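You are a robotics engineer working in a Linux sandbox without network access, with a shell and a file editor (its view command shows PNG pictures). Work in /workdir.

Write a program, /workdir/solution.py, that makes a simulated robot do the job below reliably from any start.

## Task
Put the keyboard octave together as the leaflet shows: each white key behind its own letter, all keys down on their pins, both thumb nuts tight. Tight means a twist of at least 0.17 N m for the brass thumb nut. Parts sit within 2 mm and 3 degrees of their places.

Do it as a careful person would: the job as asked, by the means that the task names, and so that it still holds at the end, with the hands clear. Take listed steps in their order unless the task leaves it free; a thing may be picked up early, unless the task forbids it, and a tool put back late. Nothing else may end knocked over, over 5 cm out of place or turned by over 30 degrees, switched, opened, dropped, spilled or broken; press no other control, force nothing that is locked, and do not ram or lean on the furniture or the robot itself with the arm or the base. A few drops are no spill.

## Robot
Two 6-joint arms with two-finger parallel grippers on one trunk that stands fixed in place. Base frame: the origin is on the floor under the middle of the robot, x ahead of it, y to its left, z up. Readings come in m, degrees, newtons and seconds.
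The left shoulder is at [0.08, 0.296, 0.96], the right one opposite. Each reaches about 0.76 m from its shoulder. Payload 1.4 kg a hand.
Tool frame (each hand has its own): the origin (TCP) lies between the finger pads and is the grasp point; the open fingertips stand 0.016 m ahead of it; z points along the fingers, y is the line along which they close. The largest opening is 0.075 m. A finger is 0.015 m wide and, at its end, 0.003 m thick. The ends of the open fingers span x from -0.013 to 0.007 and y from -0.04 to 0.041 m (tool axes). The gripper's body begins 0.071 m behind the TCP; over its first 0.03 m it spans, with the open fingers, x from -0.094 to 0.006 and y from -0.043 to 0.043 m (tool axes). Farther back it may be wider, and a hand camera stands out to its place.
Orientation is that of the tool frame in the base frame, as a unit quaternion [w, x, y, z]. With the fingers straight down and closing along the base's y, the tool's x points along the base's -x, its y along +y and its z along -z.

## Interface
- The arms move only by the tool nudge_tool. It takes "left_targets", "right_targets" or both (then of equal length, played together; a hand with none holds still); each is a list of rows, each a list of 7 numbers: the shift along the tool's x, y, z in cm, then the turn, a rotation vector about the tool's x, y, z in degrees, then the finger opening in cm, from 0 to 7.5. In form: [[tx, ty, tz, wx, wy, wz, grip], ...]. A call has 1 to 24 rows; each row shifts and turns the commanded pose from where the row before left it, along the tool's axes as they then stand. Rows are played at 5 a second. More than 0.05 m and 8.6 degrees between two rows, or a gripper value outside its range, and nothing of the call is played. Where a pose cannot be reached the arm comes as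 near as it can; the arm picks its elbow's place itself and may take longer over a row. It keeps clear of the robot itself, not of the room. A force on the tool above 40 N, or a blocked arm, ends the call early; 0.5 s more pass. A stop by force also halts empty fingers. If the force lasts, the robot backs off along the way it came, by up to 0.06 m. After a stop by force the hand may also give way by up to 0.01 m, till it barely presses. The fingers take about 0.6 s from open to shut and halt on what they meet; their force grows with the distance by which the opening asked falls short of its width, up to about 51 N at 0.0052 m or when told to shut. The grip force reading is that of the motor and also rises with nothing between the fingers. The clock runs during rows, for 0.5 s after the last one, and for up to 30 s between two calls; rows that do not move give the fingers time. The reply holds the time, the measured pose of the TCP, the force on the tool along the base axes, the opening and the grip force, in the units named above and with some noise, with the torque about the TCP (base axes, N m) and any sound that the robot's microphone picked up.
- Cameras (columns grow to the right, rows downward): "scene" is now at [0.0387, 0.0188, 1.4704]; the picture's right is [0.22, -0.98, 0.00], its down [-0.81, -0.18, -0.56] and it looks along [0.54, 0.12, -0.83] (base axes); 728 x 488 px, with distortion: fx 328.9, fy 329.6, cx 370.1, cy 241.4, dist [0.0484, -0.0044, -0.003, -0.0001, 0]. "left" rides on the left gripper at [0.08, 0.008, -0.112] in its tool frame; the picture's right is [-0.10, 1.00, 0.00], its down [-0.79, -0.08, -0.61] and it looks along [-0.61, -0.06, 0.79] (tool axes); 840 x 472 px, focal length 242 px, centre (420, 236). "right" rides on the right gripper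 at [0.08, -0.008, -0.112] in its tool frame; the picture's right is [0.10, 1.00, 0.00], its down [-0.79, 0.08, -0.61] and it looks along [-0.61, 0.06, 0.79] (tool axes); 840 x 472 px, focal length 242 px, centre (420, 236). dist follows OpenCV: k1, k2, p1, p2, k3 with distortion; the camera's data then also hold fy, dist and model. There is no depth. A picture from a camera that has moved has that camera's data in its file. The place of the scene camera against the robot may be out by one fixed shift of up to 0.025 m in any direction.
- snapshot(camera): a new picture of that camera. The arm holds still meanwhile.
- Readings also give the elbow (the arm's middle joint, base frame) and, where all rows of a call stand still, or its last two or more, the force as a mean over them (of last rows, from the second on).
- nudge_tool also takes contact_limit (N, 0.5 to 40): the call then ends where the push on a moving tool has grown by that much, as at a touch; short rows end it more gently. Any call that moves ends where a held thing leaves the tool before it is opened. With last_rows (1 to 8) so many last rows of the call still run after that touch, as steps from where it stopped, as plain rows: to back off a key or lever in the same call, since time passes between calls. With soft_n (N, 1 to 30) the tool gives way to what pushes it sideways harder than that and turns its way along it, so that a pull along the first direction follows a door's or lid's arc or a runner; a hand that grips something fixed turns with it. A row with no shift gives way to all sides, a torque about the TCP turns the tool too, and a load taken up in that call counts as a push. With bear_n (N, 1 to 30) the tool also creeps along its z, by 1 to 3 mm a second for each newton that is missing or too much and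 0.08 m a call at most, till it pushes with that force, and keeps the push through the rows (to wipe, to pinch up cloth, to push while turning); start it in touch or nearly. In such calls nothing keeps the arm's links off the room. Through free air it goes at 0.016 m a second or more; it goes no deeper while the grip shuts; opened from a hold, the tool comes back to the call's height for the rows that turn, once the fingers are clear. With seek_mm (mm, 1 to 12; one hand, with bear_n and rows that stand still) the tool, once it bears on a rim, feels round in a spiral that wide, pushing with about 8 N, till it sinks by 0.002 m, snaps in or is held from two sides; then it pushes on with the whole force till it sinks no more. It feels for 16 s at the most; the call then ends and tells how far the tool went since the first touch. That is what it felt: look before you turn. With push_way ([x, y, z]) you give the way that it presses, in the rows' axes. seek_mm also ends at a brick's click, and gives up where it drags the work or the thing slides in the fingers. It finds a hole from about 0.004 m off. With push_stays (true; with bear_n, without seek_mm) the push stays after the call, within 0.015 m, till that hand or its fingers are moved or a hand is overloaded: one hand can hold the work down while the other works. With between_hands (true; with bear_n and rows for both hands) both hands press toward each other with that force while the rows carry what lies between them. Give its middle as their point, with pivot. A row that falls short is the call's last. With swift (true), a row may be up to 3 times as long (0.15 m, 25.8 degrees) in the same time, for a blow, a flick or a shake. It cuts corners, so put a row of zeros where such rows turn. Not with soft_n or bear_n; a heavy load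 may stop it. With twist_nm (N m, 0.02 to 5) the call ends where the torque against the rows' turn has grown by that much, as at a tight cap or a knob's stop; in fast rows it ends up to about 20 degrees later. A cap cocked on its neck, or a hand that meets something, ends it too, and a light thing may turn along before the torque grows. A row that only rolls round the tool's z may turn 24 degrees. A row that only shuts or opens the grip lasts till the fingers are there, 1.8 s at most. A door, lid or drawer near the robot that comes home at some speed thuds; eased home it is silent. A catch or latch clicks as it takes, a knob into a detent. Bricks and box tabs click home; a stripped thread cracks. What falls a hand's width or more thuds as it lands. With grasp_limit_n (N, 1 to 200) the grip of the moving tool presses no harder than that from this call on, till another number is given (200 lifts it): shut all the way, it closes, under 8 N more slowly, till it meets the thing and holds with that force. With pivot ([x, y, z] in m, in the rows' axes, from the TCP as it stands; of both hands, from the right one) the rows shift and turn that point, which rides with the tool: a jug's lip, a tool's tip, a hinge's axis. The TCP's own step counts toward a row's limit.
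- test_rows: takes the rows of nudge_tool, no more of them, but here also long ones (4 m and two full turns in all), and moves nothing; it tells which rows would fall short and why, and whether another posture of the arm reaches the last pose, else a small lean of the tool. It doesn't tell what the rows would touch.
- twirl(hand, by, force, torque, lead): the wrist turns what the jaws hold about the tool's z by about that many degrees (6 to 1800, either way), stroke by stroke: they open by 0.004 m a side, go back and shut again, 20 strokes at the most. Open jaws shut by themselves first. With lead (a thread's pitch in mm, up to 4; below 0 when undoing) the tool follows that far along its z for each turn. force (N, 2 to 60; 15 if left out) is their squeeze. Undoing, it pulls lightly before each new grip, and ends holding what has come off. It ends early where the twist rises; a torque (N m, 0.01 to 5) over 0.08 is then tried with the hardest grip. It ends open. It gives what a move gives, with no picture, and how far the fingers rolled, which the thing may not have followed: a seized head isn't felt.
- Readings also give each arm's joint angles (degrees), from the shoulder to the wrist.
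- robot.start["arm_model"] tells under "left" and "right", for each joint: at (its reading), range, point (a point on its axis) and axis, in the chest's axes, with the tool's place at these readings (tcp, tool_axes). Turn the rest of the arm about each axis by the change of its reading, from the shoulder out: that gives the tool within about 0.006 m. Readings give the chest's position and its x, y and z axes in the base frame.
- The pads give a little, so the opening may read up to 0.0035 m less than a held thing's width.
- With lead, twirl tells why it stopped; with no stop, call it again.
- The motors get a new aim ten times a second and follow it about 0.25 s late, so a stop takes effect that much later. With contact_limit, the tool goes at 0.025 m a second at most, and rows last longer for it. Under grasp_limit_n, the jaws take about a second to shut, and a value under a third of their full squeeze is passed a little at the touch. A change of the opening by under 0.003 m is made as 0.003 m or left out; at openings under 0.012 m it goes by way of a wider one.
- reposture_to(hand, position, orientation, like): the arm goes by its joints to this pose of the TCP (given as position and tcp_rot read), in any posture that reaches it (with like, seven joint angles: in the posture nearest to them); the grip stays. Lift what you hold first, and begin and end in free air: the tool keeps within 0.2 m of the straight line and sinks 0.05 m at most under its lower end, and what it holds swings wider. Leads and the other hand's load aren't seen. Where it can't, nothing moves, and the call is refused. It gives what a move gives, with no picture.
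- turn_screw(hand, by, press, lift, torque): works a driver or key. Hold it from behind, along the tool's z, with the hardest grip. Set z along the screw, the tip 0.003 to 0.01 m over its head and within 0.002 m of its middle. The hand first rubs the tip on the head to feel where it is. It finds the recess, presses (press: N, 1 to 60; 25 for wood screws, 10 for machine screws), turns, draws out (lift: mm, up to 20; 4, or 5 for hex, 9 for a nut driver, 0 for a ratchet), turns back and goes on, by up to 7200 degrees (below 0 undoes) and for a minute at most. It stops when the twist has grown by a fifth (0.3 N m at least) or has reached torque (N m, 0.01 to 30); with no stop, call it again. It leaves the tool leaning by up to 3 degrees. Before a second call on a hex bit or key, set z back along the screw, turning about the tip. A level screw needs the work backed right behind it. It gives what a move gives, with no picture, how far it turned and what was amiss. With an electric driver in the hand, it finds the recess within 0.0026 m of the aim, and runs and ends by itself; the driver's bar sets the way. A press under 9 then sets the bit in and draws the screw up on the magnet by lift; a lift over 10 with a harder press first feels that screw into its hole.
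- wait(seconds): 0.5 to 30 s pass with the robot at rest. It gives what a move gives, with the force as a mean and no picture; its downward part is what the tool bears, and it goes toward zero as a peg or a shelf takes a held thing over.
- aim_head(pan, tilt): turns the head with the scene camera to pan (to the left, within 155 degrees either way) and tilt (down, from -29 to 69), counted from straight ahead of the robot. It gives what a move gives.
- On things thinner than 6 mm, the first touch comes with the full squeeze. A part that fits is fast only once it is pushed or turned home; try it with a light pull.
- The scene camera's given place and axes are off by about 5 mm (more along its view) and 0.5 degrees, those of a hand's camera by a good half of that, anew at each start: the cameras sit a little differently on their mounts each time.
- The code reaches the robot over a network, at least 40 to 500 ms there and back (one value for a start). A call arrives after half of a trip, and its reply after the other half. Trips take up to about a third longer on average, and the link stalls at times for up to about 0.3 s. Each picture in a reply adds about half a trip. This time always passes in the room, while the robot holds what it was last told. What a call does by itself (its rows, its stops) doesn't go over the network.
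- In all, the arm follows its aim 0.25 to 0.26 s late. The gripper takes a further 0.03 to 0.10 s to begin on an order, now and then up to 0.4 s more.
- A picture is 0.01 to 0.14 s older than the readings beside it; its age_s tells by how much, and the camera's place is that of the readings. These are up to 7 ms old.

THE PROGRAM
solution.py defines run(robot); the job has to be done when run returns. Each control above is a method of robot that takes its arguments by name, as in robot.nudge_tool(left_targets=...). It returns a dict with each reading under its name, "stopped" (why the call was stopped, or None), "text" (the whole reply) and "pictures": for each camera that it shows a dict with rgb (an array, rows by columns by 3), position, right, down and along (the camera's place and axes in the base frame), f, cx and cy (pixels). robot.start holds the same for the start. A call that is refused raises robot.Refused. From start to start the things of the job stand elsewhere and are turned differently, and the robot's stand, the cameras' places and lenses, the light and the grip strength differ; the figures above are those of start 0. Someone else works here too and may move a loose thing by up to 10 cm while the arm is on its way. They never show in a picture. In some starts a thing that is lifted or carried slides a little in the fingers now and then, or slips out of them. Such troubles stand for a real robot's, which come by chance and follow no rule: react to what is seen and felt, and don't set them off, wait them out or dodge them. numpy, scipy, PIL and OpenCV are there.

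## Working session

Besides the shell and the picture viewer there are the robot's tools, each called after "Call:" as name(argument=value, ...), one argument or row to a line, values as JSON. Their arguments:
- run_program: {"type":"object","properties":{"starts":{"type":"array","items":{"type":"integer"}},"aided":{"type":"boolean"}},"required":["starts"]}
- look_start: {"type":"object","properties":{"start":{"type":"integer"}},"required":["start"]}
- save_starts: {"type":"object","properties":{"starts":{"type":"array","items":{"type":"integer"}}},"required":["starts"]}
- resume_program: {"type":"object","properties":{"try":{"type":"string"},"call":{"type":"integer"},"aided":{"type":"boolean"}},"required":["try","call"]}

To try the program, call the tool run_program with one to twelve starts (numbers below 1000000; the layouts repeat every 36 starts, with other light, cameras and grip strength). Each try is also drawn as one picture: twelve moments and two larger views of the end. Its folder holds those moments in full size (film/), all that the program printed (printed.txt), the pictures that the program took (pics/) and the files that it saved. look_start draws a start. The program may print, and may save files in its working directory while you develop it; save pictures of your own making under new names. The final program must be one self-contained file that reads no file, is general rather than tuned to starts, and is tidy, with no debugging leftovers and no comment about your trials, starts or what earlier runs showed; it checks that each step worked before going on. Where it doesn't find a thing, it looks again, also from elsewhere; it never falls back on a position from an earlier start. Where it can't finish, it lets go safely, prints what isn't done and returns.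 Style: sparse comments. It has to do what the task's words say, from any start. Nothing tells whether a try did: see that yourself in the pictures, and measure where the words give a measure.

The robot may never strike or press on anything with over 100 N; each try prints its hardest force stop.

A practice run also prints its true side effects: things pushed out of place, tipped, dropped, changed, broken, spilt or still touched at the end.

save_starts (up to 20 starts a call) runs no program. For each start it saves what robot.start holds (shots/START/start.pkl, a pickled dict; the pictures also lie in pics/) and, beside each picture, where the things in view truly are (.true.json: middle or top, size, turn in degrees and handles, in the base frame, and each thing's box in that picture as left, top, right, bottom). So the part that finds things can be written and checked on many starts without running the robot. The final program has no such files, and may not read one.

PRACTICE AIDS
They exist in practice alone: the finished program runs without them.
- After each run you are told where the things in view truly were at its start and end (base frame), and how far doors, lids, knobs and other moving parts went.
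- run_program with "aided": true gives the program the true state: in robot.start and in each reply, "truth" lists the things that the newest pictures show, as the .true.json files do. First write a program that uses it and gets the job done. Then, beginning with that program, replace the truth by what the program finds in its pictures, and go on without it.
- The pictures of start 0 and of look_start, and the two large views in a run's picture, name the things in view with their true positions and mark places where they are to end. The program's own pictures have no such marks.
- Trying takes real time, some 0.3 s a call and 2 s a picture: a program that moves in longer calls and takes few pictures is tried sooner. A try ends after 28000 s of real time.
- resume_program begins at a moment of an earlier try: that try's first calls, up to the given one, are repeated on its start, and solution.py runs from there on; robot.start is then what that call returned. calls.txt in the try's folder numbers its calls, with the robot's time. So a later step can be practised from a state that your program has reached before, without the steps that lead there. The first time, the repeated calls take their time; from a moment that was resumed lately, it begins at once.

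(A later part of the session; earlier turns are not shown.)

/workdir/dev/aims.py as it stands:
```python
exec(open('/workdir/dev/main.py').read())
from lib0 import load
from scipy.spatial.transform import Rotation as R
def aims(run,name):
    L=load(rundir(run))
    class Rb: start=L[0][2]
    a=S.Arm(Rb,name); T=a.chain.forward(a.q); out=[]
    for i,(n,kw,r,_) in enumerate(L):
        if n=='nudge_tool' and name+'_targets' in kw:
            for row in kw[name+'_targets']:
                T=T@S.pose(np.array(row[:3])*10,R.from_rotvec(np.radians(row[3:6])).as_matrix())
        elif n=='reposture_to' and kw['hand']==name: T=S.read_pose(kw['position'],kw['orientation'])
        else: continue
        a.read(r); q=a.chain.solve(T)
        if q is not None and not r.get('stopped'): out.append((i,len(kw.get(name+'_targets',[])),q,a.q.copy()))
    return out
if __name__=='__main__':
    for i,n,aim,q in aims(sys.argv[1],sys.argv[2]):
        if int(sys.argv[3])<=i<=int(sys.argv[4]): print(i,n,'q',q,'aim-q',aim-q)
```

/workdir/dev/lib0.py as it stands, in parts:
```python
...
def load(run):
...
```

```bash
cd /workdir; python dev/aims.py 30.4 right 427 466;  python dev/aims.py 30.1 right 490 520
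```

```text
427 21 q [ 47.    59.08  50.4   45.41 115.88  40.48] aim-q [-0.16  1.25 -1.67  0.79 -0.02 -0.18]
429 7 q [ 46.92  60.7   50.29  44.68 116.1   40.  ] aim-q [-0.06  1.22 -1.58  0.58  0.24  0.3 ]
430 3 q [ 47.13  60.55  51.12  43.44 116.39  40.21] aim-q [-0.16  0.73 -0.96  0.6   0.21  0.04]
431 3 q [ 47.11  60.6   51.71  42.91 117.1   40.06] aim-q [ 0.06  0.25 -0.44  0.11  0.08  0.11]
432 3 q [ 47.12  60.48  52.41  42.42 117.09  40.21] aim-q [ 0.04  0.1  -0.55  0.1   0.11  0.09]
433 3 q [ 47.18  60.38  53.22  41.22 117.09  39.98] aim-q [-0.01  0.02 -0.96  0.93  0.09  0.17]
434 3 q [ 47.21  59.84  55.02  39.52 117.02  39.99] aim-q [ 0.02  0.1  -1.65  1.63  0.33  0.02]
435 3 q [ 47.24  59.27  56.69  37.9  117.12  39.99] aim-q [ 0.02 -0.12 -1.52  1.65  0.29  0.03]
436 3 q [ 47.34  58.36  57.99  36.9  117.39  40.  ] aim-q [-0.06  0.06 -1.15  1.13  0.09 -0.11]
437 3 q [ 47.35  58.26  58.82  36.04 117.38  39.99] aim-q [ 0.04 -0.39 -0.69  0.78  0.39 -0.05]
438 3 q [ 47.37  58.17  59.3   35.4  117.59  39.89] aim-q [ 0.03 -0.5  -0.66  0.91  0.21 -0.12]
439 3 q [ 47.41  57.6   59.37  35.49 117.81  39.59] aim-q [ 0.01 -0.15 -0.22  0.32  0.04  0.15]
441 7 q [ 47.05  60.82  50.58  44.16 115.99  40.68] aim-q [-0.14  0.78 -1.33  0.77  0.1  -0.29]
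442 3 q [ 47.21  60.64  51.87  43.39 116.58  40.11] aim-q [-0.12  0.33 -1.14  0.26  0.02  0.23]
443 3 q [ 47.29  60.3   52.94  42.03 117.31  40.38] aim-q [-0.04  0.26 -1.21  0.72 -0.24 -0.08]
444 3 q [ 47.32  60.22  53.14  41.83 117.39  40.28] aim-q [ 0.02  0.01 -0.54  0.13 -0.06  0.03]
445 3 q [ 47.34  60.26  53.09  41.8  117.39  40.28] aim-q [ 0.03 -0.13 -0.27 -0.05  0.02  0.03]
446 3 q [ 47.34  60.24  53.13  41.77 117.4   40.27] aim-q [ 0.04 -0.06 -0.32 -0.04  0.09  0.04]
447 3 q [ 47.29  60.24  53.13  41.76 117.4   40.29] aim-q [ 0.1  -0.08 -0.28 -0.07  0.09  0.01]
448 3 q [ 47.22  60.    54.03  40.72 117.36  40.29] aim-q [ 0.11  0.08 -1.12  0.96 -0.04  0.03]
449 3 q [ 47.18  59.62  55.23  39.32 117.18  39.89] aim-q [ 0.09 -0.08 -1.14  1.33 -0.06  0.31]
450 3 q [ 47.3   58.93  56.49  38.37 117.09  40.23] aim-q [-0.07  0.03 -1.12  1.14 -0.11 -0.1 ]
451 3 q [ 47.35  58.68  57.34  37.56 117.31  40.09] aim-q [-0.01 -0.25 -0.7   0.73 -0.01 -0.12]
453 6 q [ 47.2   60.53  51.2   43.99 116.07  40.13] aim-q [-0.25  1.01 -1.85  0.83  0.09  0.13]
454 3 q [ 47.31  60.38  51.4   43.31 117.    40.12] aim-q [-0.06  0.48 -0.41  0.06 -0.04  0.04]
455 3 q [ 47.34  60.41  51.56  43.26 117.18  40.12] aim-q [ 0.01  0.25 -0.01 -0.42  0.11  0.02]
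456 3 q [ 47.4   60.58  51.54  43.15 117.48  40.13] aim-q [-0.01  0.02  0.17 -0.46 -0.1   0.03]
457 3 q [ 47.46  60.59  51.61  42.71 117.5   40.18] aim-q [-0.01  0.04  0.08 -0.01  0.08  0.08]
458 2 q [ 47.46  60.61  51.58  42.76 117.5   40.19] aim-q [ 0.04  0.01  0.18 -0.13  0.22  0.02]
459 2 q [ 47.45  60.79  51.67  42.67 117.6   40.3 ] aim-q [ 0.06 -0.16  0.06  0.01  0.13  0.  ]
460 2 q [ 47.5   60.74  51.76  42.64 117.7   40.2 ] aim-q [-0.   -0.15  0.06 -0.04 -0.    0.06]
461 2 q [ 47.5   60.68  52.12  42.54 117.61  40.11] aim-q [ 0.05 -0.02 -0.35  0.02  0.19 -0.13]
462 3 q [ 47.48  60.74  52.18  42.47 117.7   40.1 ] aim-q [ 0.07 -0.14 -0.28 -0.    0.14  0.03]
463 3 q [ 47.49  60.38  52.31  42.41 117.71  40.12] aim-q [ 0.03  0.14 -0.29 -0.03  0.08  0.12]
465 3 q [ 47.51  60.31  52.94  41.54 117.8   40.1 ] aim-q [ 0.02  0.18 -0.74  0.56  0.11  0.05]
466 3 q [ 47.57  60.24  53.58  41.07 117.9   39.98] aim-q [-0.02 -0.   -0.71  0.39  0.08  0.05]
490 3 q [ 43.14  63.83  43.4   50.79 110.23  42.11] aim-q [ 0.04 -1.33  0.63 -0.47  0.01 -0.05]
491 3 q [ 42.97  63.42  44.17  50.24 110.19  42.1 ] aim-q [ 0.16 -1.09  0.21 -0.2  -0.05 -0.05]
492 3 q [ 42.96  61.58  45.08  49.48 109.74  41.81] aim-q [ 0.    0.35  0.05  0.01 -0.1   0.13]
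493 3 q [ 43.01  61.6   45.82  49.42 109.7   42.  ] aim-q [-0.05 -0.18  0.31 -0.69 -0.11 -0.08]
494 3 q [ 43.05  61.61  45.86  48.94 109.88  41.99] aim-q [-0.05 -0.53  1.01 -0.79 -0.17 -0.05]
495 3 q [ 43.03  61.61  46.91  48.3  109.81  41.93] aim-q [ 0.01 -0.54  0.01 -0.21 -0.01 -0.09]
496 3 q [ 43.02  61.58  47.08  48.21 109.8   41.69] aim-q [-0.   -0.8   0.51 -0.66 -0.07  0.06]
497 3 q [ 42.98  61.54  46.89  48.22 109.81  41.7 ] aim-q [ 0.03 -0.8   0.81 -0.77 -0.1   0.01]
498 2 q [ 42.93  61.55  46.83  48.26 109.7   41.72] aim-q [ 0.04 -0.85  0.89 -0.78 -0.07  0.13]
499 2 q [ 42.92  61.57  46.56  48.18 109.49  41.9 ] aim-q [ 0.   -0.86  1.11 -0.67  0.   -0.05]
501 2 q [ 42.95  61.59  46.51  48.22 109.99  41.87] aim-q [-0.04 -0.86  1.11 -0.62 -0.03 -0.04]
502 2 q [ 43.01  61.56  47.26  48.07 110.1   41.88] aim-q [-0.07 -0.8   0.49 -0.6  -0.03 -0.08]
503 3 q [ 43.02  61.54  47.    48.12 110.3   42.1 ] aim-q [-0.02 -0.9   0.98 -0.79 -0.07 -0.13]
504 2 q [ 43.01  61.55  47.    48.13 110.42  42.02] aim-q [-0.   -0.85  0.9  -0.76 -0.13 -0.08]
505 2 q [ 43.    61.57  46.93  48.16 110.41  42.19] aim-q [ 0.01 -0.85  0.95 -0.78 -0.08 -0.09]
506 2 q [ 43.02  61.5   47.4   47.92 110.37  42.11] aim-q [-0.03 -0.77  0.44 -0.51 -0.14 -0.17]
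507 3 q [ 43.04  60.69  49.12  46.73 110.41  42.05] aim-q [-0.02 -0.14 -0.95  0.44 -0.13 -0.08]
508 3 q [ 43.01  60.6   48.68  46.49 110.4   42.08] aim-q [ 0.02 -0.74  0.99 -0.51 -0.07 -0.09]
509 2 q [ 43.    60.63  48.7   46.56 110.39  42.02] aim-q [ 0.   -0.87  1.04 -0.65 -0.15 -0.09]
510 2 q [ 42.98  60.57  49.31  46.33 110.3   41.99] aim-q [ 0.01 -0.78  0.44 -0.43 -0.08 -0.04]
512 3 q [ 42.99  60.42  49.79  46.07 109.81  41.79] aim-q [-0.02 -0.88  0.48 -0.49  0.17  0.03]
513 3 q [ 42.95  60.09  50.27  45.47 110.03  41.81] aim-q [ 0.03 -0.7   0.32 -0.14 -0.05 -0.09]
514 3 q [ 42.96  60.08  49.86  45.68 110.03  41.8 ] aim-q [-0.02 -1.04  1.46 -0.96 -0.15 -0.06]
515 3 q [ 43.    60.13  49.61  46.1  110.03  41.89] aim-q [-0.05 -0.88  1.3  -1.04 -0.09 -0.03]
516 2 q [ 42.99  60.11  49.68  46.07 110.15  41.92] aim-q [ 0.   -0.7   0.88 -0.71 -0.12 -0.09]
517 2 q [ 43.02  60.19  49.11  46.12 110.11  42.08] aim-q [-0.04 -0.8   1.49 -0.8  -0.05 -0.11]
518 3 q [ 43.    60.19  49.18  46.08 110.2   41.9 ] aim-q [ 0.01 -0.6   0.99 -0.42 -0.11 -0.1 ]
519 3 q [ 42.97  60.21  50.1   46.08 110.1   41.88] aim-q [ 0.02 -0.66  0.14 -0.48 -0.07 -0.04]
520 3 q [ 43.09  60.11  50.27  45.87 110.19  42.08] aim-q [-0.13 -0.72  0.34 -0.53 -0.17 -0.07]
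```

```bash
cd /workdir; ls runs/030_start6/pics | head -8; python - <<'E'
import cv2,glob
f=sorted(glob.glob('/workdir/runs/030_start6/pics/*_scene.png'))[1]
im=cv2.imread(f); print(f,im.shape)
cv2.imwrite('/tmp/a.png',cv2.resize(im,None,fx=2,fy=2,interpolation=cv2.INTER_CUBIC))
E
cat src/c_vis.py
```

```text
000_left.json
000_left.png
000_right.json
000_right.png
000_scene.json
000_scene.png
004_scene.json
004_scene.png
/workdir/runs/030_start6/pics/004_scene.png (488, 728, 3)


# ---------------------------------------------------------------- fitting shapes to pictures

GLARE = -0.17  # pixels by which an edge seems to lie toward its dark side
ROUGHNESS = 0.3  # mm by which a shape may be out for each pixel that an edge may be out


class Node:
    """A pose, in the world or on a parent. Where it has a spread, a fit may move it about its prior."""

    def __init__(self, local, shape=None, parent=None, sigma=None, margin=0.0, weight=1.0):
        self.local, self.shape, self.parent, self.sigma = local.copy(), shape, parent, sigma
        self.prior, self.margin, self.weight = local.copy(), margin, weight
        self.cov, self.seen, self.score = None, 0, 0.0

    @property
    def world(self):
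        return self.local if self.parent is None else self.parent.world @ self.local

    def chain(self):
        return [self] + ([] if self.parent is None else self.parent.chain())


class View:
    """A picture with the node of its camera."""

    def __init__(self, picture, camera):
        self.camera, self.rgb, self.glare, self.slopes = camera, np.asarray(picture["rgb"]), GLARE, {}
        self.focal = np.array([picture["f"], picture.get("fy", picture["f"])], float)
        self.centre = np.array([picture["cx"], picture["cy"]], float) - 0.5
        self.dist = np.array(picture.get("dist", [0] * 5), float)
        self.size = np.array(self.rgb.shape[1::-1])
        self.image = cv2.GaussianBlur(self.rgb.astype(np.float32), (0, 0), 0.6)

    def project(self, points):
        """Pixels of points that are given in the camera's axes."""
        xy = points[..., :2] / np.maximum(points[..., 2:], 1.0)
        if self.dist.any():
            k1, k2, p1, p2, k3 = self.dist
            x, y = np.clip(xy[..., 0], -2, 2), np.clip(xy[..., 1], -2, 2)
            r = x * x + y * y
            gain = 1 + r * (k1 + r * (k2 + r * k3))
            xy = np.stack([x * gain + 2 * p1 * x * y + p2 * (r + 2 * x * x),
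                           y * gain + p1 * (r + 2 * y * y) + 2 * p2 * x * y], -1)
        return xy * self.focal + self.centre

    def pixels(self, points):
        return self.project(apply(inv(self.camera.world), points))

    def landing(self, points, moves):
        """Columns and rows of world points after each of these moves."""
        moves = (inv(self.camera.world) @ moves).astype(np.float32)
        points = points.astype(np.float32) @ moves[:, :3, :3].transpose(0, 2, 1) + moves[:, None, :3, 3]
        uv = np.clip(np.round(self.project(points)).astype(int), 0, self.size - 1)
        return uv[..., 0], uv[..., 1]

    def inside(self, uv, border=4):
        return ((uv >= border) & (uv <= self.size - 1 - border)).all(-1)

    def colours(self, uv):
        flat = uv.reshape(-1, uv.shape[-2], 2).astype(np.float32) if uv.ndim > 2 else uv[None].astype(np.float32)
        out = [cv2.remap(self.image, flat[i:i + 30000], None, cv2.INTER_CUBIC, borderMode=cv2.BORDER_REPLICATE)
               for i in range(0, len(flat), 30000)]
        return np.concatenate(out).reshape(uv.shape[:-1] + (3,))

    def shows(self, points, screens):
        local = apply(inv(self.camera.world), points)
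        return (local[:, 2] > 20) & self.inside(self.project(local)) & self.clear(points, screens)

    def tints(self, table, screens=()):
        """Lightness, red over green and green over blue, as logarithms against the colour at these table points."""
        base = np.median(self.colours(self.pixels(table[self.shows(table, screens)])), axis=0)
        mix = np.array([[1 / 3, 1 / 3, 1 / 3], [1, -1, 0], [0, 1, -1]], np.float32)
        return np.log((np.maximum(self.image, 0) + 6) / (base + 6)) @ mix.T

    def clear(self, points, bodies, own=None):
        """Which of these world points no body hides."""
        eye, free = self.camera.world[:3, 3], np.ones(len(points), bool)
        for body in bodies:
            back = inv(body.world)
            margin = body.margin if body.margin and body is not own else -0.08
            free[free] = ~body.shape.hides(apply(back, eye), apply(back, points[free]), margin)
        return free


class Edges:
    """The edge points of some bodies that a view shows."""

    def __init__(self, view, bodies, screens=()):
        self.view, self.bodies = view, bodies
        eye, parts = view.camera.world[:3, 3], []
        for index, body in enumerate(bodies):
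            points, tangents, lines = body.shape.edges(apply(inv(body.world), eye))
            world = apply(body.world, points)
            local = apply(inv(view.camera.world), world)
            keep = (local[:, 2] > 20) & view.inside(view.project(local)) & (world[:, 2] > TABLE - 15)
            keep[keep] = view.clear(world[keep], list(bodies) + list(screens), body)
            parts.append((points[keep], tangents[keep], lines[keep] + 10000 * index, np.nonzero(keep)[0]))
        self.points, self.tangents, self.lines, self.index = (np.concatenate(p) for p in zip(*parts))
        self.owner = self.lines // 10000
        self.place()
        lines = np.unique(self.lines, return_inverse=True)[1]
        self.share = (np.bincount(lines, self.density)[lines] + 2) ** -0.5
        self.room = np.full(len(self.uv), 99.0)
        if len(self.uv) > 1:
            i, j = cKDTree(self.uv).query_pairs(9.0, output_type="ndarray").T
            gap = self.uv[j] - self.uv[i]
            across = np.abs((gap * self.normal[i]).sum(1))
            rival = (self.lines[i] != self.lines[j]) & (np.abs((self.normal[i] * self.normal[j]).sum(1)) > 0.85)
            rival &= (across > 0.4) & ((gap ** 2).sum(1) - across ** 2 < 16)
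            for side in (i, j):
                np.minimum.at(self.room, side[rival], across[rival])

    def place(self):
        self.world, tangents = np.empty_like(self.points), np.empty_like(self.points)
        for index, body in enumerate(self.bodies):
            mine = self.owner == index
            self.world[mine] = apply(body.world, self.points[mine])
            tangents[mine] = self.tangents[mine] @ body.world[:3, :3].T
        self.uv = self.view.pixels(self.world)
        along = self.view.pixels(self.world + tangents) - self.uv
        self.density = np.clip(np.linalg.norm(along, axis=1) * 0.8, 0.1, 1.0)
        self.normal = unit(along)[:, ::-1] * [-1, 1]
        self.noise = np.hypot(0.9, ROUGHNESS * self.view.focal[0] / apply(inv(self.view.camera.world), self.world)[:, 2])

    def profiles(self, reach):
        """Colour change across each edge, at half-pixel steps and pooled with its neighbours on the line."""
        steps = np.arange(-reach - 1.0, reach + 1.01, 0.5)
        across = self.uv[:, None] + steps[:, None] * self.normal[:, None]
        along = self.normal[:, None, ::-1] * [1, -1]
        colour = sum(self.view.colours(across + s * along) for s in (-1.0, 0.0, 1.0)) / 3
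        slope = (colour[:, 2:] - colour[:, :-2]) * (160 / (colour[:, 1:-1].mean(2, keepdims=True) + 60)) ** 0.5
        linked = ((np.diff(self.lines) == 0) & (np.diff(self.index) == 1))[:, None, None]
        pooled, count = slope.copy(), np.ones((len(slope), 1, 1))
        pooled[1:] += 0.6 * linked * slope[:-1]
        pooled[:-1] += 0.6 * linked * slope[1:]
        count[1:] += 0.6 * linked
        count[:-1] += 0.6 * linked
        self.light = (pooled / count).mean(2)
        return steps[1:-1], np.linalg.norm(pooled / count, axis=2)

    def search(self, reach):
        """Finds the picture's edge near each point."""
        if not len(self.uv):
            self.target, self.trust, self.polarity, self.strength = self.uv, np.zeros(0), np.zeros(0), np.zeros(0)
            return
        steps, slope = self.profiles(reach)
        peak = (slope[:, 1:-1] >= slope[:, :-2]) & (slope[:, 1:-1] > slope[:, 2:])
        width = np.minimum(0.7 * reach, np.maximum(0.45 * self.room, 0.35 * reach))[:, None]
        merit = peak * np.sqrt(slope[:, 1:-1]) * np.exp(-0.5 * (steps[1:-1] / width) ** 2)
        best, rows = merit.argmax(1) + 1, np.arange(len(slope))
        before, top, after = (slope[rows, best + k] for k in (-1, 0, 1))
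        offset = steps[best] + 0.25 * np.clip((before - after) / np.minimum(before - 2 * top + after, -1e-6), -1, 1)
        self.strength = top * (merit.max(1) > 0)
        self.polarity = np.clip(self.light[rows, best] / 25, -1, 1)
        self.target = self.uv + offset[:, None] * self.normal
        self.trust = self.strength ** 2 / (self.strength ** 2 + 64) * self.density
        self.trust *= np.clip((self.room - 1.5) / 2.5, 0.05, 1) * np.array([b.weight for b in self.bodies])[self.owner]

    def misses(self):
        return ((self.target - self.uv) * self.normal).sum(1) - self.view.glare * self.polarity

    def jacobian(self, free):
        gradient = np.stack([((self.view.pixels(self.world + 0.1 * e) - self.uv) * self.normal).sum(1) * 10
                             for e in np.eye(3)], 1)
        out = np.zeros((len(self.uv), 6 * len(free)))
        for k, node in enumerate(free):
            sign = np.array([node in b.chain() for b in self.bodies], float)[self.owner]
            sign -= node in self.view.camera.chain()
            if sign.any():
                t = node.world
                g = gradient @ t[:3, :3]
                out[:, 6 * k:6 * k + 6] = sign[:, None] * np.c_[g, np.cross(apply(inv(t), self.world), g)]
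        return out


def fit(scenes, reaches=(5, 3, 2, 1.5)):
    """Moves the free nodes till the edges match. Scenes are (view, bodies, screens)."""
    free = []
    for view, bodies, _ in scenes:
        for node in view.camera.chain() + [n for b in bodies for n in b.chain()]:
            if node.sigma is not None and node not in free:
                free.append(node)
    views = [scene[0] for scene in scenes]
    stiffness = np.concatenate([n.sigma for n in free] + [np.full(len(views), 0.1)]) ** -2.0
    for reach in reaches:
        sets = [Edges(*scene) for scene in scenes]
        for edges in sets:
            edges.search(reach)
        for width in (0.8 * reach, 0.5 * reach, 0.3 * reach):
            normal = np.diag(stiffness)
            pull = -stiffness * np.concatenate([twist(inv(n.prior) @ n.local) for n in free]
                                               + [[view.glare - GLARE for view in views]])
            for edges, own in zip(sets, np.eye(len(sets))):
                miss, jac = edges.misses(), np.c_[edges.jacobian(free), np.outer(edges.polarity, own)]
                weight = edges.trust / edges.noise ** 2 / (1 + (miss / width / edges.noise) ** 2) ** 2
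                normal = normal + jac.T @ (jac * weight[:, None])
                pull = pull + jac.T @ (weight * miss)
            steps = np.linalg.solve(normal, pull)
            for node, step in zip(free, steps[:-len(views)].reshape(-1, 6)):
                node.local = node.local @ untwist(step)
            for edges, step in zip(sets, steps[-len(views):]):
                edges.view.glare += step
                edges.place()
    cov = np.linalg.inv(normal)
    for k, node in enumerate(free):
        node.cov = cov[6 * k:6 * k + 6, 6 * k:6 * k + 6]
    for body in {b for edges in sets for b in edges.bodies}:
        body.seen, body.score = 0.0, np.zeros(2)
    for edges in sets:
        count = edges.density * np.clip((edges.room - 1.5) / 2.5, 0.05, 1)
        match = (np.abs(edges.misses()) < 0.9 * edges.noise) * np.clip((edges.strength - 2) / 5, 0, 1)
        for index, body in enumerate(edges.bodies):
            mine = edges.owner == index
            body.seen += count[mine].sum()
            body.score += np.array([match[mine], np.ones(mine.sum())]) @ (count * edges.share)[mine]
    for body in {b for edges in sets for b in edges.bodies}:
        body.score = body.score[0] / max(body.score[1], 0.3)
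    return sets


def slope_maps(view, blur):
    """Edge strength of the picture for eight directions."""
    if blur in view.slopes:
        return view.slopes[blur]
    image = cv2.GaussianBlur(np.sqrt(view.image + 8), (0, 0), 0.6)
    gx, gy = cv2.Sobel(image, -1, 1, 0) / 8, cv2.Sobel(image, -1, 0, 1) / 8
    xx, xy, yy = (gx * gx).sum(2), (gx * gy).sum(2), (gy * gy).sum(2)
    maps = []
    for a in np.arange(8) * np.pi / 8:
        power = np.cos(a) ** 2 * xx + 2 * np.cos(a) * np.sin(a) * xy + np.sin(a) ** 2 * yy
        share = power / (xx + yy + 1e-6)
        maps.append(cv2.GaussianBlur((power / (power + 0.12) * share ** 2).astype(np.float32), (0, 0), blur))
    view.slopes = {blur: np.stack(maps)}
    return view.slopes[blur]


def merits(maps, edges, moves):
    """How well the edge points would lie on the picture's edges after each of these moves in the world."""
    weight = edges.density * edges.share * np.clip((edges.room - 1.0) / 2.5, 0.2, 1)
    way = np.round(np.arctan2(edges.normal[:, 1], edges.normal[:, 0]) / (np.pi / 8)).astype(int) % 8
    u, v = edges.view.landing(edges.world, moves)
    return maps[way, v, u] @ weight / max(weight.sum(), 1e-6)


def moves_about(centre, steps):
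    """Moves in the world, from rows of shifts (mm) and turns (degrees) in the axes of the pose centre."""
    moves = np.tile(EYE, (len(steps), 1, 1))
    moves[:, :3, 3], moves[:, :3, :3] = steps[:, :3], Rotation.from_rotvec(steps[:, 3:], degrees=True).as_matrix()
    return centre @ moves @ inv(centre)


def grid(*spans):
    """All combinations of (reach, step) along six axes."""
    axes = [np.arange(-(reach // step), reach // step + 1) * step if reach else [0.0] for reach, step in spans]
    return np.stack(np.meshgrid(*axes), -1).reshape(-1, 6)


def peaks(steps, values, gap, count):
    """The best rows of steps that differ by gap somewhere."""
    out, values = [], values.copy()
    while len(out) < count and values.max() > -np.inf:
        out.append(values.argmax())
        values[(np.abs(steps - steps[out[-1]]) < gap).all(1)] = -np.inf
    return out
```

View /tmp/a.png

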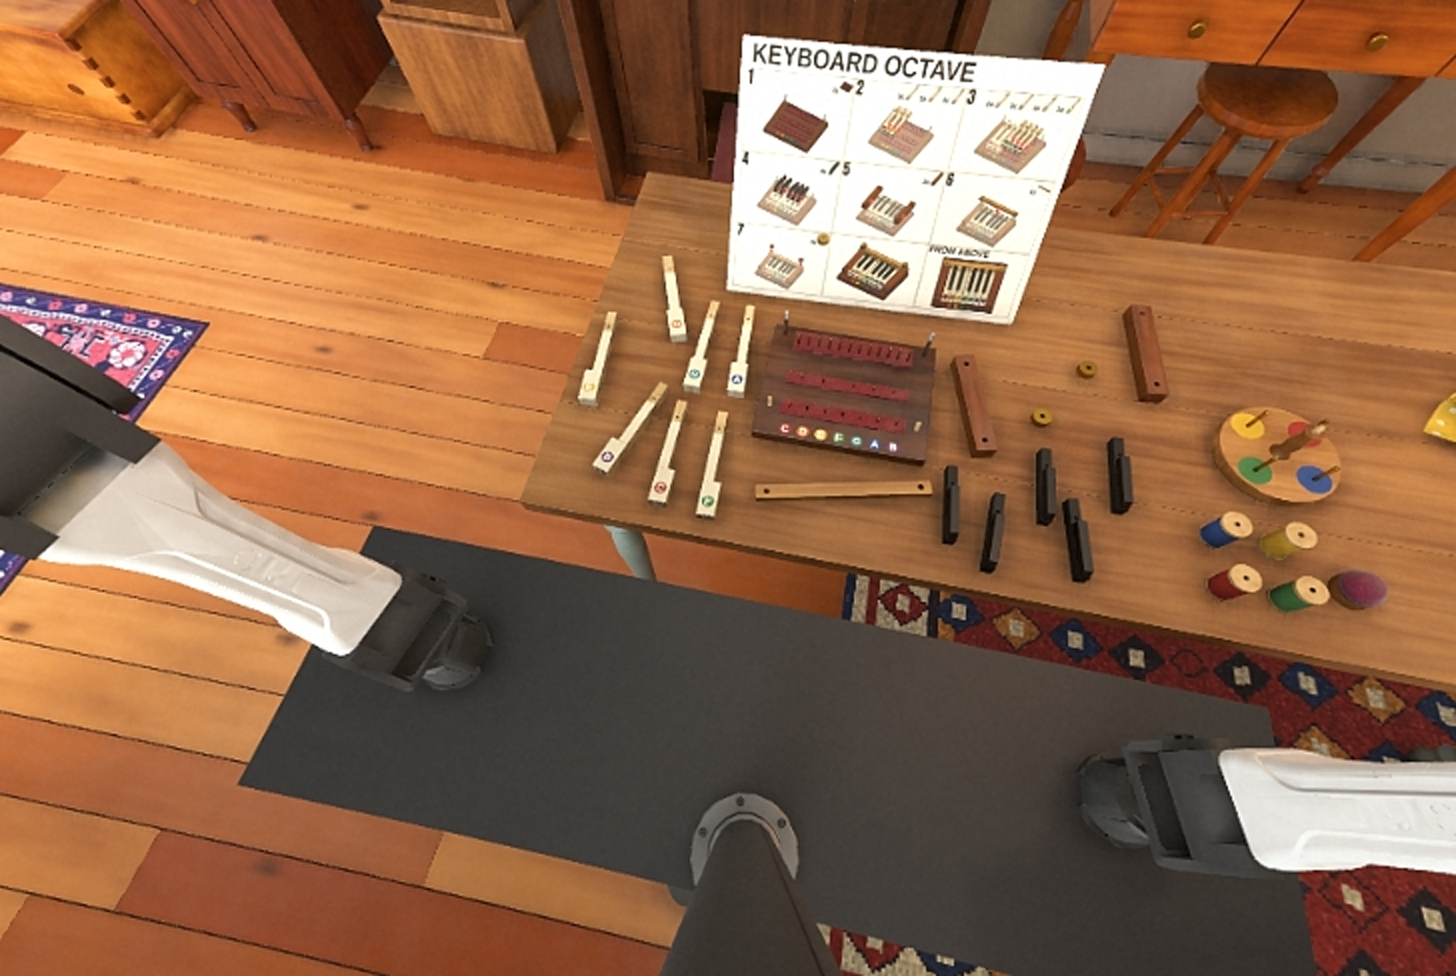

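```bash
cd /workdir; cat src/f_see.py | sed -n 1,60p; cat dev/t_map.py; ls shots | wc -l; ls runs | tail -30 | tr '\n' ' '; python - <<'E'
import json
d=json.load(open('/workdir/shots/6/pics/000_scene.true.json')); print(str(d)[:1200])
E
```

```text
# ---------------------------------------------------------------- finding things with the hand cameras

def plane(x0, x1, y0, y1, z, step):
    x, y = np.meshgrid(np.arange(x0, x1 + 0.01, step), np.arange(y0, y1 + 0.01, step))
    return np.c_[x.ravel(), y.ravel(), np.full(x.size, z)]


def feltness(tints):
    return np.clip((tints[..., 1] - tints[..., 2] - 0.25) / 0.3, 0, 1)


FELT_SPOTS = np.vstack([plane(x, x, -75, 75, FELT, 15) for x in (-52, -41, -2, 6, 55, 65, 76)])
BARE_SPOTS = np.vstack([plane(x, x, -90, 90, BOARD, 15) for x in (-64, -28, -16, 20, 40, 90)]
                       + [plane(-50, 80, y, y, BOARD, 10) for y in (-90, 90)])


def find_hand(view, tool, frame, screens, sigma):
    """Places the tool's node by the bare frame, from a guess that may be out by several sigma (mm, degrees)."""
    random, centre = np.random.default_rng(0), pose(tool.world[:3, 3])
    felt = feltness(view.tints(apply(frame.world, plane(-200, 100, -350, 350, 0, 15)), screens))
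    spots = [apply(frame.world, s) for s in (FELT_SPOTS, BARE_SPOTS)]
    spots = [s[view.shows(s, screens)] for s in spots]
    edges, scale = Edges(view, [frame], screens), np.repeat(sigma, 3) * [1, 1, 0.6, 1, 1, 1]
    steps = random.normal(size=(6000, 6))
    for blur, jump in ((6, 0.5), (4, 0.4), (3, 0.3), (2, 0.2), (1.5, 0.12), (1.2, 0.08), (1.0, 0)):
        moves, soft = moves_about(centre, steps * scale), cv2.GaussianBlur(felt, (0, 0), blur)
        inside, outside = (soft[view.landing(s, moves)[::-1]].mean(1) for s in spots)
        value = inside - outside - 0.004 * (steps ** 2).sum(1)
        if blur < 3:
            value += merits(slope_maps(view, blur), edges, moves)
        if jump:
            best = steps[np.argsort(-value)[:100]]
            steps = np.repeat(best, 20, 0) + random.multivariate_normal(
                np.zeros(6), 0.3 * np.cov(best.T) + np.eye(6) * (jump / 3) ** 2, 2000)
    found = []
    for i in peaks(steps, value, 0.3, 4):
        tool.local = inv(moves[i]) @ tool.prior
        fit([(view, [frame], screens)], (5, 3, 2, 1.5))
        found.append((frame.score, tool.local))
    frame.score, tool.local = max(found, key=lambda item: item[0])


def find(view, body, others, screens, spans, tries=3):
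    """Searches round the body's pose, as far as spans says along its axes, and fits it there."""
    start, world, screens = body.local, body.world, list(others) + list(screens)
    edges, random = Edges(view, [body], screens), np.random.default_rng(0)
    body.score = body.seen = 0.0
    if len(edges.uv) < 12:
        return
    centre = world @ shift(*np.vstack(body.shape.corners).mean(0) * [1, 1, 0])
    (reach, pitch), maps = np.array(spans, float).T, slope_maps(view, 1.2)

    def rate(steps):
        value = [merits(maps, edges, moves_about(centre, part)) for part in np.array_split(steps, len(steps) // 2000 + 1)]
        return np.concatenate(value) - 0.01 * ((steps / np.maximum(reach, 1e-6)) ** 2).sum(1)

    steps = grid(*spans)
    value = rate(steps)
exec(open('/workdir/dev/main.py').read())
LY=pickle.load(open('/workdir/dev/layouts.pkl','rb'))
class R:
    def __init__(s,st): s.start=st; s.aims=0
    def snapshot(s,camera): return s.start
    def aim_head(s,**k): s.aims+=1
G.out=open('/dev/null','w')
for s in map(int,sys.argv[1:]):
    t0=time.time()
    st=pickle.load(open('/workdir/shots/%d/start.pkl'%s,'rb')); c,F,tp=LY[s]
    r=R(st); job=S.Job(r)
    for h in job.hands: h.parked=True
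    try: job.survey()
    except S.Trouble as e: print(s,e); continue
    b=job.bench; A=b.frame.world@S.inv(F); o='%d fr %.2f %s'%(s,b.frame.score,tw(S.inv(F)@b.frame.world)[[0,1,5]].round(0)); low={}
    for p in b.loose:
        d=[(np.linalg.norm(p.middle-S.apply(A@T,S.middle_of(p.kind))),S.wrap((S.heading(p.world)-S.heading(T))*len(S.alike(p.kind)))/len(S.alike(p.kind))) for k,T in tp if k!='frame' and (k==p.kind or(k in range(7) and p.kind==S.LETTERS[k]))]
        dd,a=min(d) if d else (99,0)
        if dd>12 or abs(a)>8 and p.kind!='nut': o+=' X%s %.2f@%d,%d(%d,%d)'%(p.kind,p.merit,*S.apply(S.inv(F),p.middle)[:2],dd,a)
        elif p.kind not in S.LETTERS: low[p.kind]=min(low.get(p.kind,9),p.merit)
    print(o,'| miss',b.missing(),'|',' '.join('%s %.2f'%x for x in low.items()),'leaf',b.leaflet is not None,'%.0fs'%(time.time()-t0),flush=True)
38
011_start5 012_start0 013_start0 014_start0 015_start0 016_start0 017_start0 018_start0 019_start0 020_start0 021_start0 022_start0 023_start0 024_start0 025_start0 026_start0 027_start0 028_start1 028_start2 028_start3 028_start4 029_start4 030_start1 030_start10 030_start2 030_start4 030_start6 030_start7 030_start8 030_start9 {'time_s': 0.0, 'things': [{'name': 'red dot key', 'centre': [0.365, 0.18, 0.748], 'size': [0.022, 0.15, 0.016], 'yaw': -90.0, 'tilt': 0, 'foot_top_z': [0.74, 0.756], 'box': [324, 210, 341, 253]}, {'name': 'orange dot key', 'centre': [0.618, 0.243, 0.748], 'size': [0.022, 0.15, 0.016], 'yaw': -70.0, 'tilt': 0, 'foot_top_z': [0.74, 0.756], 'box': [332, 135, 344, 171]}, {'name': 'yellow dot key', 'centre': [0.492, 0.319, 0.748], 'size': [0.022, 0.15, 0.016], 'yaw': -85.0, 'tilt': 0, 'foot_top_z': [0.74, 0.756], 'box': [289, 156, 309, 203]}, {'name': 'green dot key', 'centre': [0.359, 0.119, 0.748], 'size':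 [0.023, 0.15, 0.016], 'yaw': -88.0, 'tilt': 0, 'foot_top_z': [0.74, 0.756], 'box': [348, 208, 364, 261]}, {'name': 'teal dot key', 'centre': [0.542, 0.178, 0.748], 'size': [0.022, 0.15, 0.016], 'yaw': -91.0, 'tilt': 0, 'foot_top_z': [0.74, 0.756], 'box': [353, 150, 358, 160]}, {'name': 'blue dot key', 'centre': [0.546, 0.123, 0.748], 'size': [0.022, 0.15, 0.016], 'yaw': -86.0, 'tilt': 0, 'foot_top_z': [0.74, 0.756]}, {'name': 'purple dot key', 'centre': [0.391, 0.242, 0.748], 'size': [0.023, 0.15, 0.016], 'yaw': -107.0, 'tilt': 0, 'foot_top_z': [0.74, 0.756], 'box': [296, 191, 333,
```

```bash
cd /workdir; sed -n 60,110p src/f_see.py; grep -n 'def \|^[A-Z]' src/b_shapes.py; sed -n '/^SHAPES/,$p' src/b_shapes.py; sed -n '/def cheek/,/^def hand_shape/p' src/b_shapes.py
```

```text
    value = rate(steps)
    for jump in (0.4, 0.25, 0.12):
        best = steps[peaks(steps, value, 1.5 * jump * pitch + 1e-6, 40)]
        a, b, c = best[random.integers(len(best), size=(3, 700))]
        more = a + random.uniform(0, 0.5, (700, 1)) ** 2 * 2 * (b - c) + random.normal(size=(700, 6)) * pitch * jump
        steps, value = np.vstack([steps, more]), np.r_[value, rate(more)]
    found = []
    for i in peaks(steps, value, 1.6 * pitch + 1e-6, tries):
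        if value[i] < value.max() - 0.05:
            break
        body.local = body.prior = start @ inv(world) @ moves_about(centre, steps[i:i + 1])[0] @ world
        fit([(view, [body], screens)], (3, 2, 1.5))
        found.append((body.score + value[i], body.score, body.seen, body.local))
    _, body.score, body.seen, body.local = max(found, key=lambda item: item[0])


def fit_mount(arm, shots):
    """Finds how the camera sits on the hand from pictures of the fingers. Shots are (view, opening)."""
    tool = Node(shift(z=2 * TABLE))
    camera = Node(arm.mount, parent=tool, sigma=np.r_[2.0, 2.0, 3.0, np.radians([0.4] * 3)])
    scenes, cameras = [], [view.camera for view, _ in shots]
    for view, opening in shots:
        view.camera = camera
        scenes.append((view, [Node(shift(y=side * opening / 2), finger_shape(side), tool) for side in (1, -1)], []))
    steps = grid((5, 1), (5, 1), (8, 1), (0, 0), (0, 0), (0, 0))
    moves = moves_about(tool.world, steps)
    value = sum(merits(slope_maps(scene[0], 1.0), Edges(*scene), moves) for scene in scenes)
    camera.local = shift(*-steps[value.argmax(), :3]) @ camera.local
    fit(scenes, (3, 2, 1.5))
    arm.mount = camera.local
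    for (view, _), own in zip(shots, cameras):
        view.camera, own.local = own, arm.mount


def fit_arm(arm, sights):
    """Sets the arm's errors from joint readings and the tool nodes that go with them. It tells how many agree."""
    scale = np.r_[np.full(6, 3.0), 18, 18, 10, np.radians([0.5, 0.5, 0.7])]
    middle, arm.fix = shift(450, 0, 800), EYE
    weights = [np.linalg.inv(np.linalg.cholesky(4 * tool.cov + np.diag(spread(0.7, 0.2) ** 2))) for _, tool in sights]

    def misses(x):
        arm.offsets, arm.base = x[:6] * scale[:6], middle @ untwist(x[6:] * scale[6:]) @ inv(middle)
        return np.concatenate([w @ twist(inv(arm.model(q)) @ tool.local) for w, (q, tool) in zip(weights, sights)])

    x = np.zeros(12)
    for k in range(7):
        miss = misses(x)
        jac = np.stack([(misses(x + 0.01 * e) - miss) * 100 for e in np.eye(12)], 1)
        weight = np.repeat(1 / (1 + (miss.reshape(-1, 6) ** 2).sum(1) / 12 * (k > 1)), 6)
        x -= np.linalg.solve(jac.T @ (jac * weight[:, None]) + np.eye(12), jac.T @ (weight * miss) + x)
    return (np.abs(misses(x)).reshape(-1, 6).max(1) < 4).sum()
6:LETTERS = "CDEFGAB"
7:PITCH = 23.6
8:BOARD, FELT = 20.9, 24.9
9:PIN_X, PIN_TOP, GUIDE_TOP = 58.85, 48.3, 34.5
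10:DOT_X = -106.15
11:STUD_X, STUD_Y, STUD_TOP, SHANK_TOP = 75.2, 97.8, 68.2, 55.2
12:DOWEL_X, DOWEL_TOP = -45.4, 38.0
13:WHITE_Y = [75.74, 47.2, 18.66, 4.94, -22.07, -48.73, -75.74]
14:BLACK_Y = [62.07, 32.33, -8.73, -35.4, -62.07]
15:TAILS = [12.73, 15.1, 12.73, 12.73, 12.06, 12.06, 12.73]
16:CHEEK_TOP = BOARD + 21.4
17:RAIL_TOP = CHEEK_TOP + 12.0
20:def head_y(i):
24:def frame_shape():
39:def white_shape(i):
52:def black_shape():
64:def cheek_shape():
72:def rail_shape():
81:def nut_shape():
91:def finger_shape(side):
103:def hand_shape(opening):
115:def leaflet_shape():
123:SHAPES = {"black": black_shape(), "cheek": cheek_shape(), "rail": rail_shape(), "nut": nut_shape(),
125:LIKENESS = {"cheek": [EYE, shift(DOWEL_X - STUD_X) @ turn(z=180)], "rail": [EYE, turn(z=180)],
SHAPES = {"black": black_shape(), "cheek": cheek_shape(), "rail": rail_shape(), "nut": nut_shape(),
          "frame": frame_shape(), "leaflet": leaflet_shape(), **{k: white_shape(i) for i, k in enumerate(LETTERS)}}
LIKENESS = {"cheek": [EYE, shift(DOWEL_X - STUD_X) @ turn(z=180)], "rail": [EYE, turn(z=180)],
            "nut": [turn(z=a) for a in range(0, 360, 20)]}
def cheek_shape():
    s = Shape()
    s.box(-135.55, 15.1, -13.38, 13.38, 0, CHEEK_TOP - BOARD)
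    for x in (0, DOWEL_X - STUD_X):
        s.ring(x, 0, CHEEK_TOP - BOARD, 3.5, 24)
    return s


def rail_shape():
    """Its origin lies under its middle, and x runs along it."""
    s = Shape()
    s.box(-111.1, 111.1, -8.88, 8.88, 0, 12)
    for x in (STUD_Y, -STUD_Y):
        s.ring(x, 0, 12, 3.67, 24)
    return s


def nut_shape():
    """Only the knurled disc shows. It stands on a narrow hub."""
    s = Shape(2.0)
    s.rod(0, 0, 4, 14, 11.75, 24)
    s.ring(0, 0, 14, 11.9, 36)
    s.ring(0, 0, 4, 11.9, 36)
    s.ring(0, 0, 14, 2.95, 12)
    return s


def finger_shape(side):
    """In the tool's axes, with the pad at y = 0."""
    s = Shape(2.0)
    at = lambda x, y, z: (x, side * y, z)
    s.line(at(6.2, 3.03, 15.2), at(6.3, 7.7, -11.45))
    s.line(at(6.3, 7.7, -11.45), at(6.61, 20.16, -41.94))
    s.line(at(-7.73, -0.38, 13.02), at(-45.0, 1.9, -29.15))
    s.line(at(5.08, 0.32, 17.15), at(-7.73, -0.38, 13.02))
    s.line(at(5.08, 1.92, 17.15), at(5.08, 0.12, 17.15))
    return s


def hand_shape(opening):
```

```bash
cd /workdir; for n in 1 10; do grep -v 'sight=\|dip=\|lower=\|checkpoint\|stroke=' runs/030_start$n/trace.txt | grep -A28 -m1 'tighten left' | cut -c1-170; done; grep 'survey' runs/030_start1/trace.txt | sed 's/.*\(nut.*nut[^ ]*\).*/\1/' | head -8
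```

```text
1412 2147  tighten left tilt 12 90..-110
1414 2152   inspect= [ 0.03  0.05  5.62  0.02 -0.45  0.  ] 0.99
1416 2155   inspect= [-0.13  0.05  5.27  0.07 -0.16  0.  ] 0.93
1441 2217   inspect= [ 0.11  0.16  3.54 -0.05 -0.09 -0.  ] 1.00
1464 2277   inspect= [0.03 0.08 0.01 0.02 0.   0.  ] 1.00
1479 2319    STOPPED stopped in row 19 (left hand): the torque grew by the amount asked; the commanded pose is now the measured one
1480 2320   stroke RAISED Stopped('the left arm stopped (stopped in row 19 (left hand): the torque grew by the amount asked; the commanded pose is now the measured one)')
1483 2324   wrench= 0.35 idle 0.03 at -94
1485 2326   inspect= [ 0.02 -0.08 -0.01  0.09  0.01  0.  ] 0.99
1486 2328  tighten= real 3848
1489 2337  survey= frame [469.2   81.58  -2.48] 0.89 nut(644,-182,0)0.11 missing []
1489 2337  carry nut(644,-182,0)0.11 right cost 0.9 tilt 28 at [-2.  0.  4.] -> None
1491 2344    locate RAISED Mislaid('the thumb nut is not where it was')
1491 2344   pick RAISED Mislaid('the thumb nut is not where it was')
1491 2344  carry RAISED Mislaid('the thumb nut is not where it was')
1496 2356  survey= frame [469.2   81.62  -2.48] 0.90 nut(591,189,0)0.20 missing []
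1496 2356  carry nut(591,189,0)0.20 left cost 2.3 tilt 28 at [-2.  0.  4.] -> None
1499 2366    locate RAISED Mislaid('the thumb nut is not where it was')
1499 2366   pick RAISED Mislaid('the thumb nut is not where it was')
1499 2366  carry RAISED Mislaid('the thumb nut is not where it was')
1504 2378  survey= frame [469.22  81.58  -2.47] 0.90 nut(590,189,0)0.11 missing []
1504 2378  carry nut(590,189,0)0.11 left cost 2.3 tilt 36 at [-2.  0.  4.] -> None
1507 2388    locate RAISED Mislaid('the thumb nut is not where it was')
1507 2388   pick RAISED Mislaid('the thumb nut is not where it was')
1507 2388  carry RAISED Mislaid('the thumb nut is not where it was')
1515 2407  survey= frame [468.07  80.56  -2.46] 0.88 nut(696,-212,0)0.11 missing []
1515 2407  carry nut(696,-212,0)0.11 right cost 1.5 tilt 36 at [-2.  0.  4.] -> None
1518 2413    locate= 0.99/56 fix [-3.19  2.15  1.55] yaw -0.6
1520 2416    locate= 0.98/57 fix [-6.21  3.87 -0.22] yaw -0.6
1019 1627  tighten left tilt 20 50..-110
1022 1634   inspect= [-0.02  0.03  5.79 -0.   -0.91  0.  ] 0.97
1024 1637   inspect= [ 0.03  0.12  6.4  -0.12 -1.37 -0.  ] 0.98
1038 1672   inspect= [-0.06  0.04  5.27 -0.12 -0.91 -0.  ] 0.99
1053 1708   inspect= [-0.06  0.06  4.47 -0.14 -1.2  -0.  ] 0.99
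1079 1778   inspect= [-0.05  0.08  3.16 -0.14 -0.83 -0.  ] 0.99
1098 1827    STOPPED stopped in row 20 (left hand): the torque grew by the amount asked; the commanded pose is now the measured one
1099 1828   stroke RAISED Stopped('the left arm stopped (stopped in row 20 (left hand): the torque grew by the amount asked; the commanded pose is now the measured one)')
1100 1829   wrench= 0.00 idle 0.01 at -109
1103 1835   inspect= [-0.17  0.12  0.91 -0.03 -0.61 -0.  ] 0.96
1110 1851   inspect= [-0.08  0.1   0.96 -0.03 -0.28  0.  ] 0.95
1120 1879    STOPPED stopped in row 4 (left hand): the torque grew by the amount asked; the commanded pose is now the measured one
1121 1880   stroke RAISED Stopped('the left arm stopped (stopped in row 4 (left hand): the torque grew by the amount asked; the commanded pose is now the measured one)')
1124 1884   wrench= 0.39 idle 0.01 at -82
1126 1885   inspect= [-0.11 -0.01  0.01  0.04  0.01  0.  ] 0.97
1127 1889  tighten= real 3187
1130 1897  survey= frame [454.25  -9.61   0.83] 0.88 nut(569,97,0)0.26 missing []
1130 1897  carry nut(569,97,0)0.26 left cost 6.3 tilt 28 at [-2.  0.  4.] -> [324.   8. -20.]
1133 1907    locate RAISED Mislaid('the thumb nut is not where it was')
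1133 1907   pick RAISED Mislaid('the thumb nut is not where it was')
1133 1907  carry RAISED Mislaid('the thumb nut is not where it was')
1138 1920  survey= frame [454.25  -9.59   0.83] 0.88 nut(568,97,0)0.14 missing []
1139 1920  survey= frame [454.24  -9.58   0.83] 0.87 nut(651,-305,0)0.16 missing []
1139 1920  carry nut(651,-305,0)0.16 right cost 1.1 tilt 36 at [-2.  0.  4.] -> None
1141 1929    locate= 1.00/58 fix [-1.96  3.84 -0.31] yaw 0.7
1143 1931    locate= 1.00/59 fix [-1.49  2.02  0.34] yaw 0.7
1153 1946   pick= open 22.7 score 0.95 in hand [-1.42  0.05 -0.   -0.04 -0.39 -0.  ]
1153 1946   thread nut
1163 1963    work_down 5.4
nut(565,-235,1)0.21 nut(645,-183,0)0.13
nut(564,-236,0)0.21 nut(645,-182,0)0.13
nut(564,-235,1)0.20 nut(645,-182,0)0.13
nut(564,-236,0)0.20 nut(644,-182,0)0.13
nut(564,-236,0)0.20 nut(644,-182,0)0.13
nut(564,-235,0)0.20 nut(645,-182,0)0.13
1489 2337  survey= frame [469.2   81.58  -2.48] 0.89 nut(644,-182,0)0.11 missing []
1496 2356  survey= frame [469.2   81.62  -2.48] 0.90 nut(591,189,0)0.20 missing []
```

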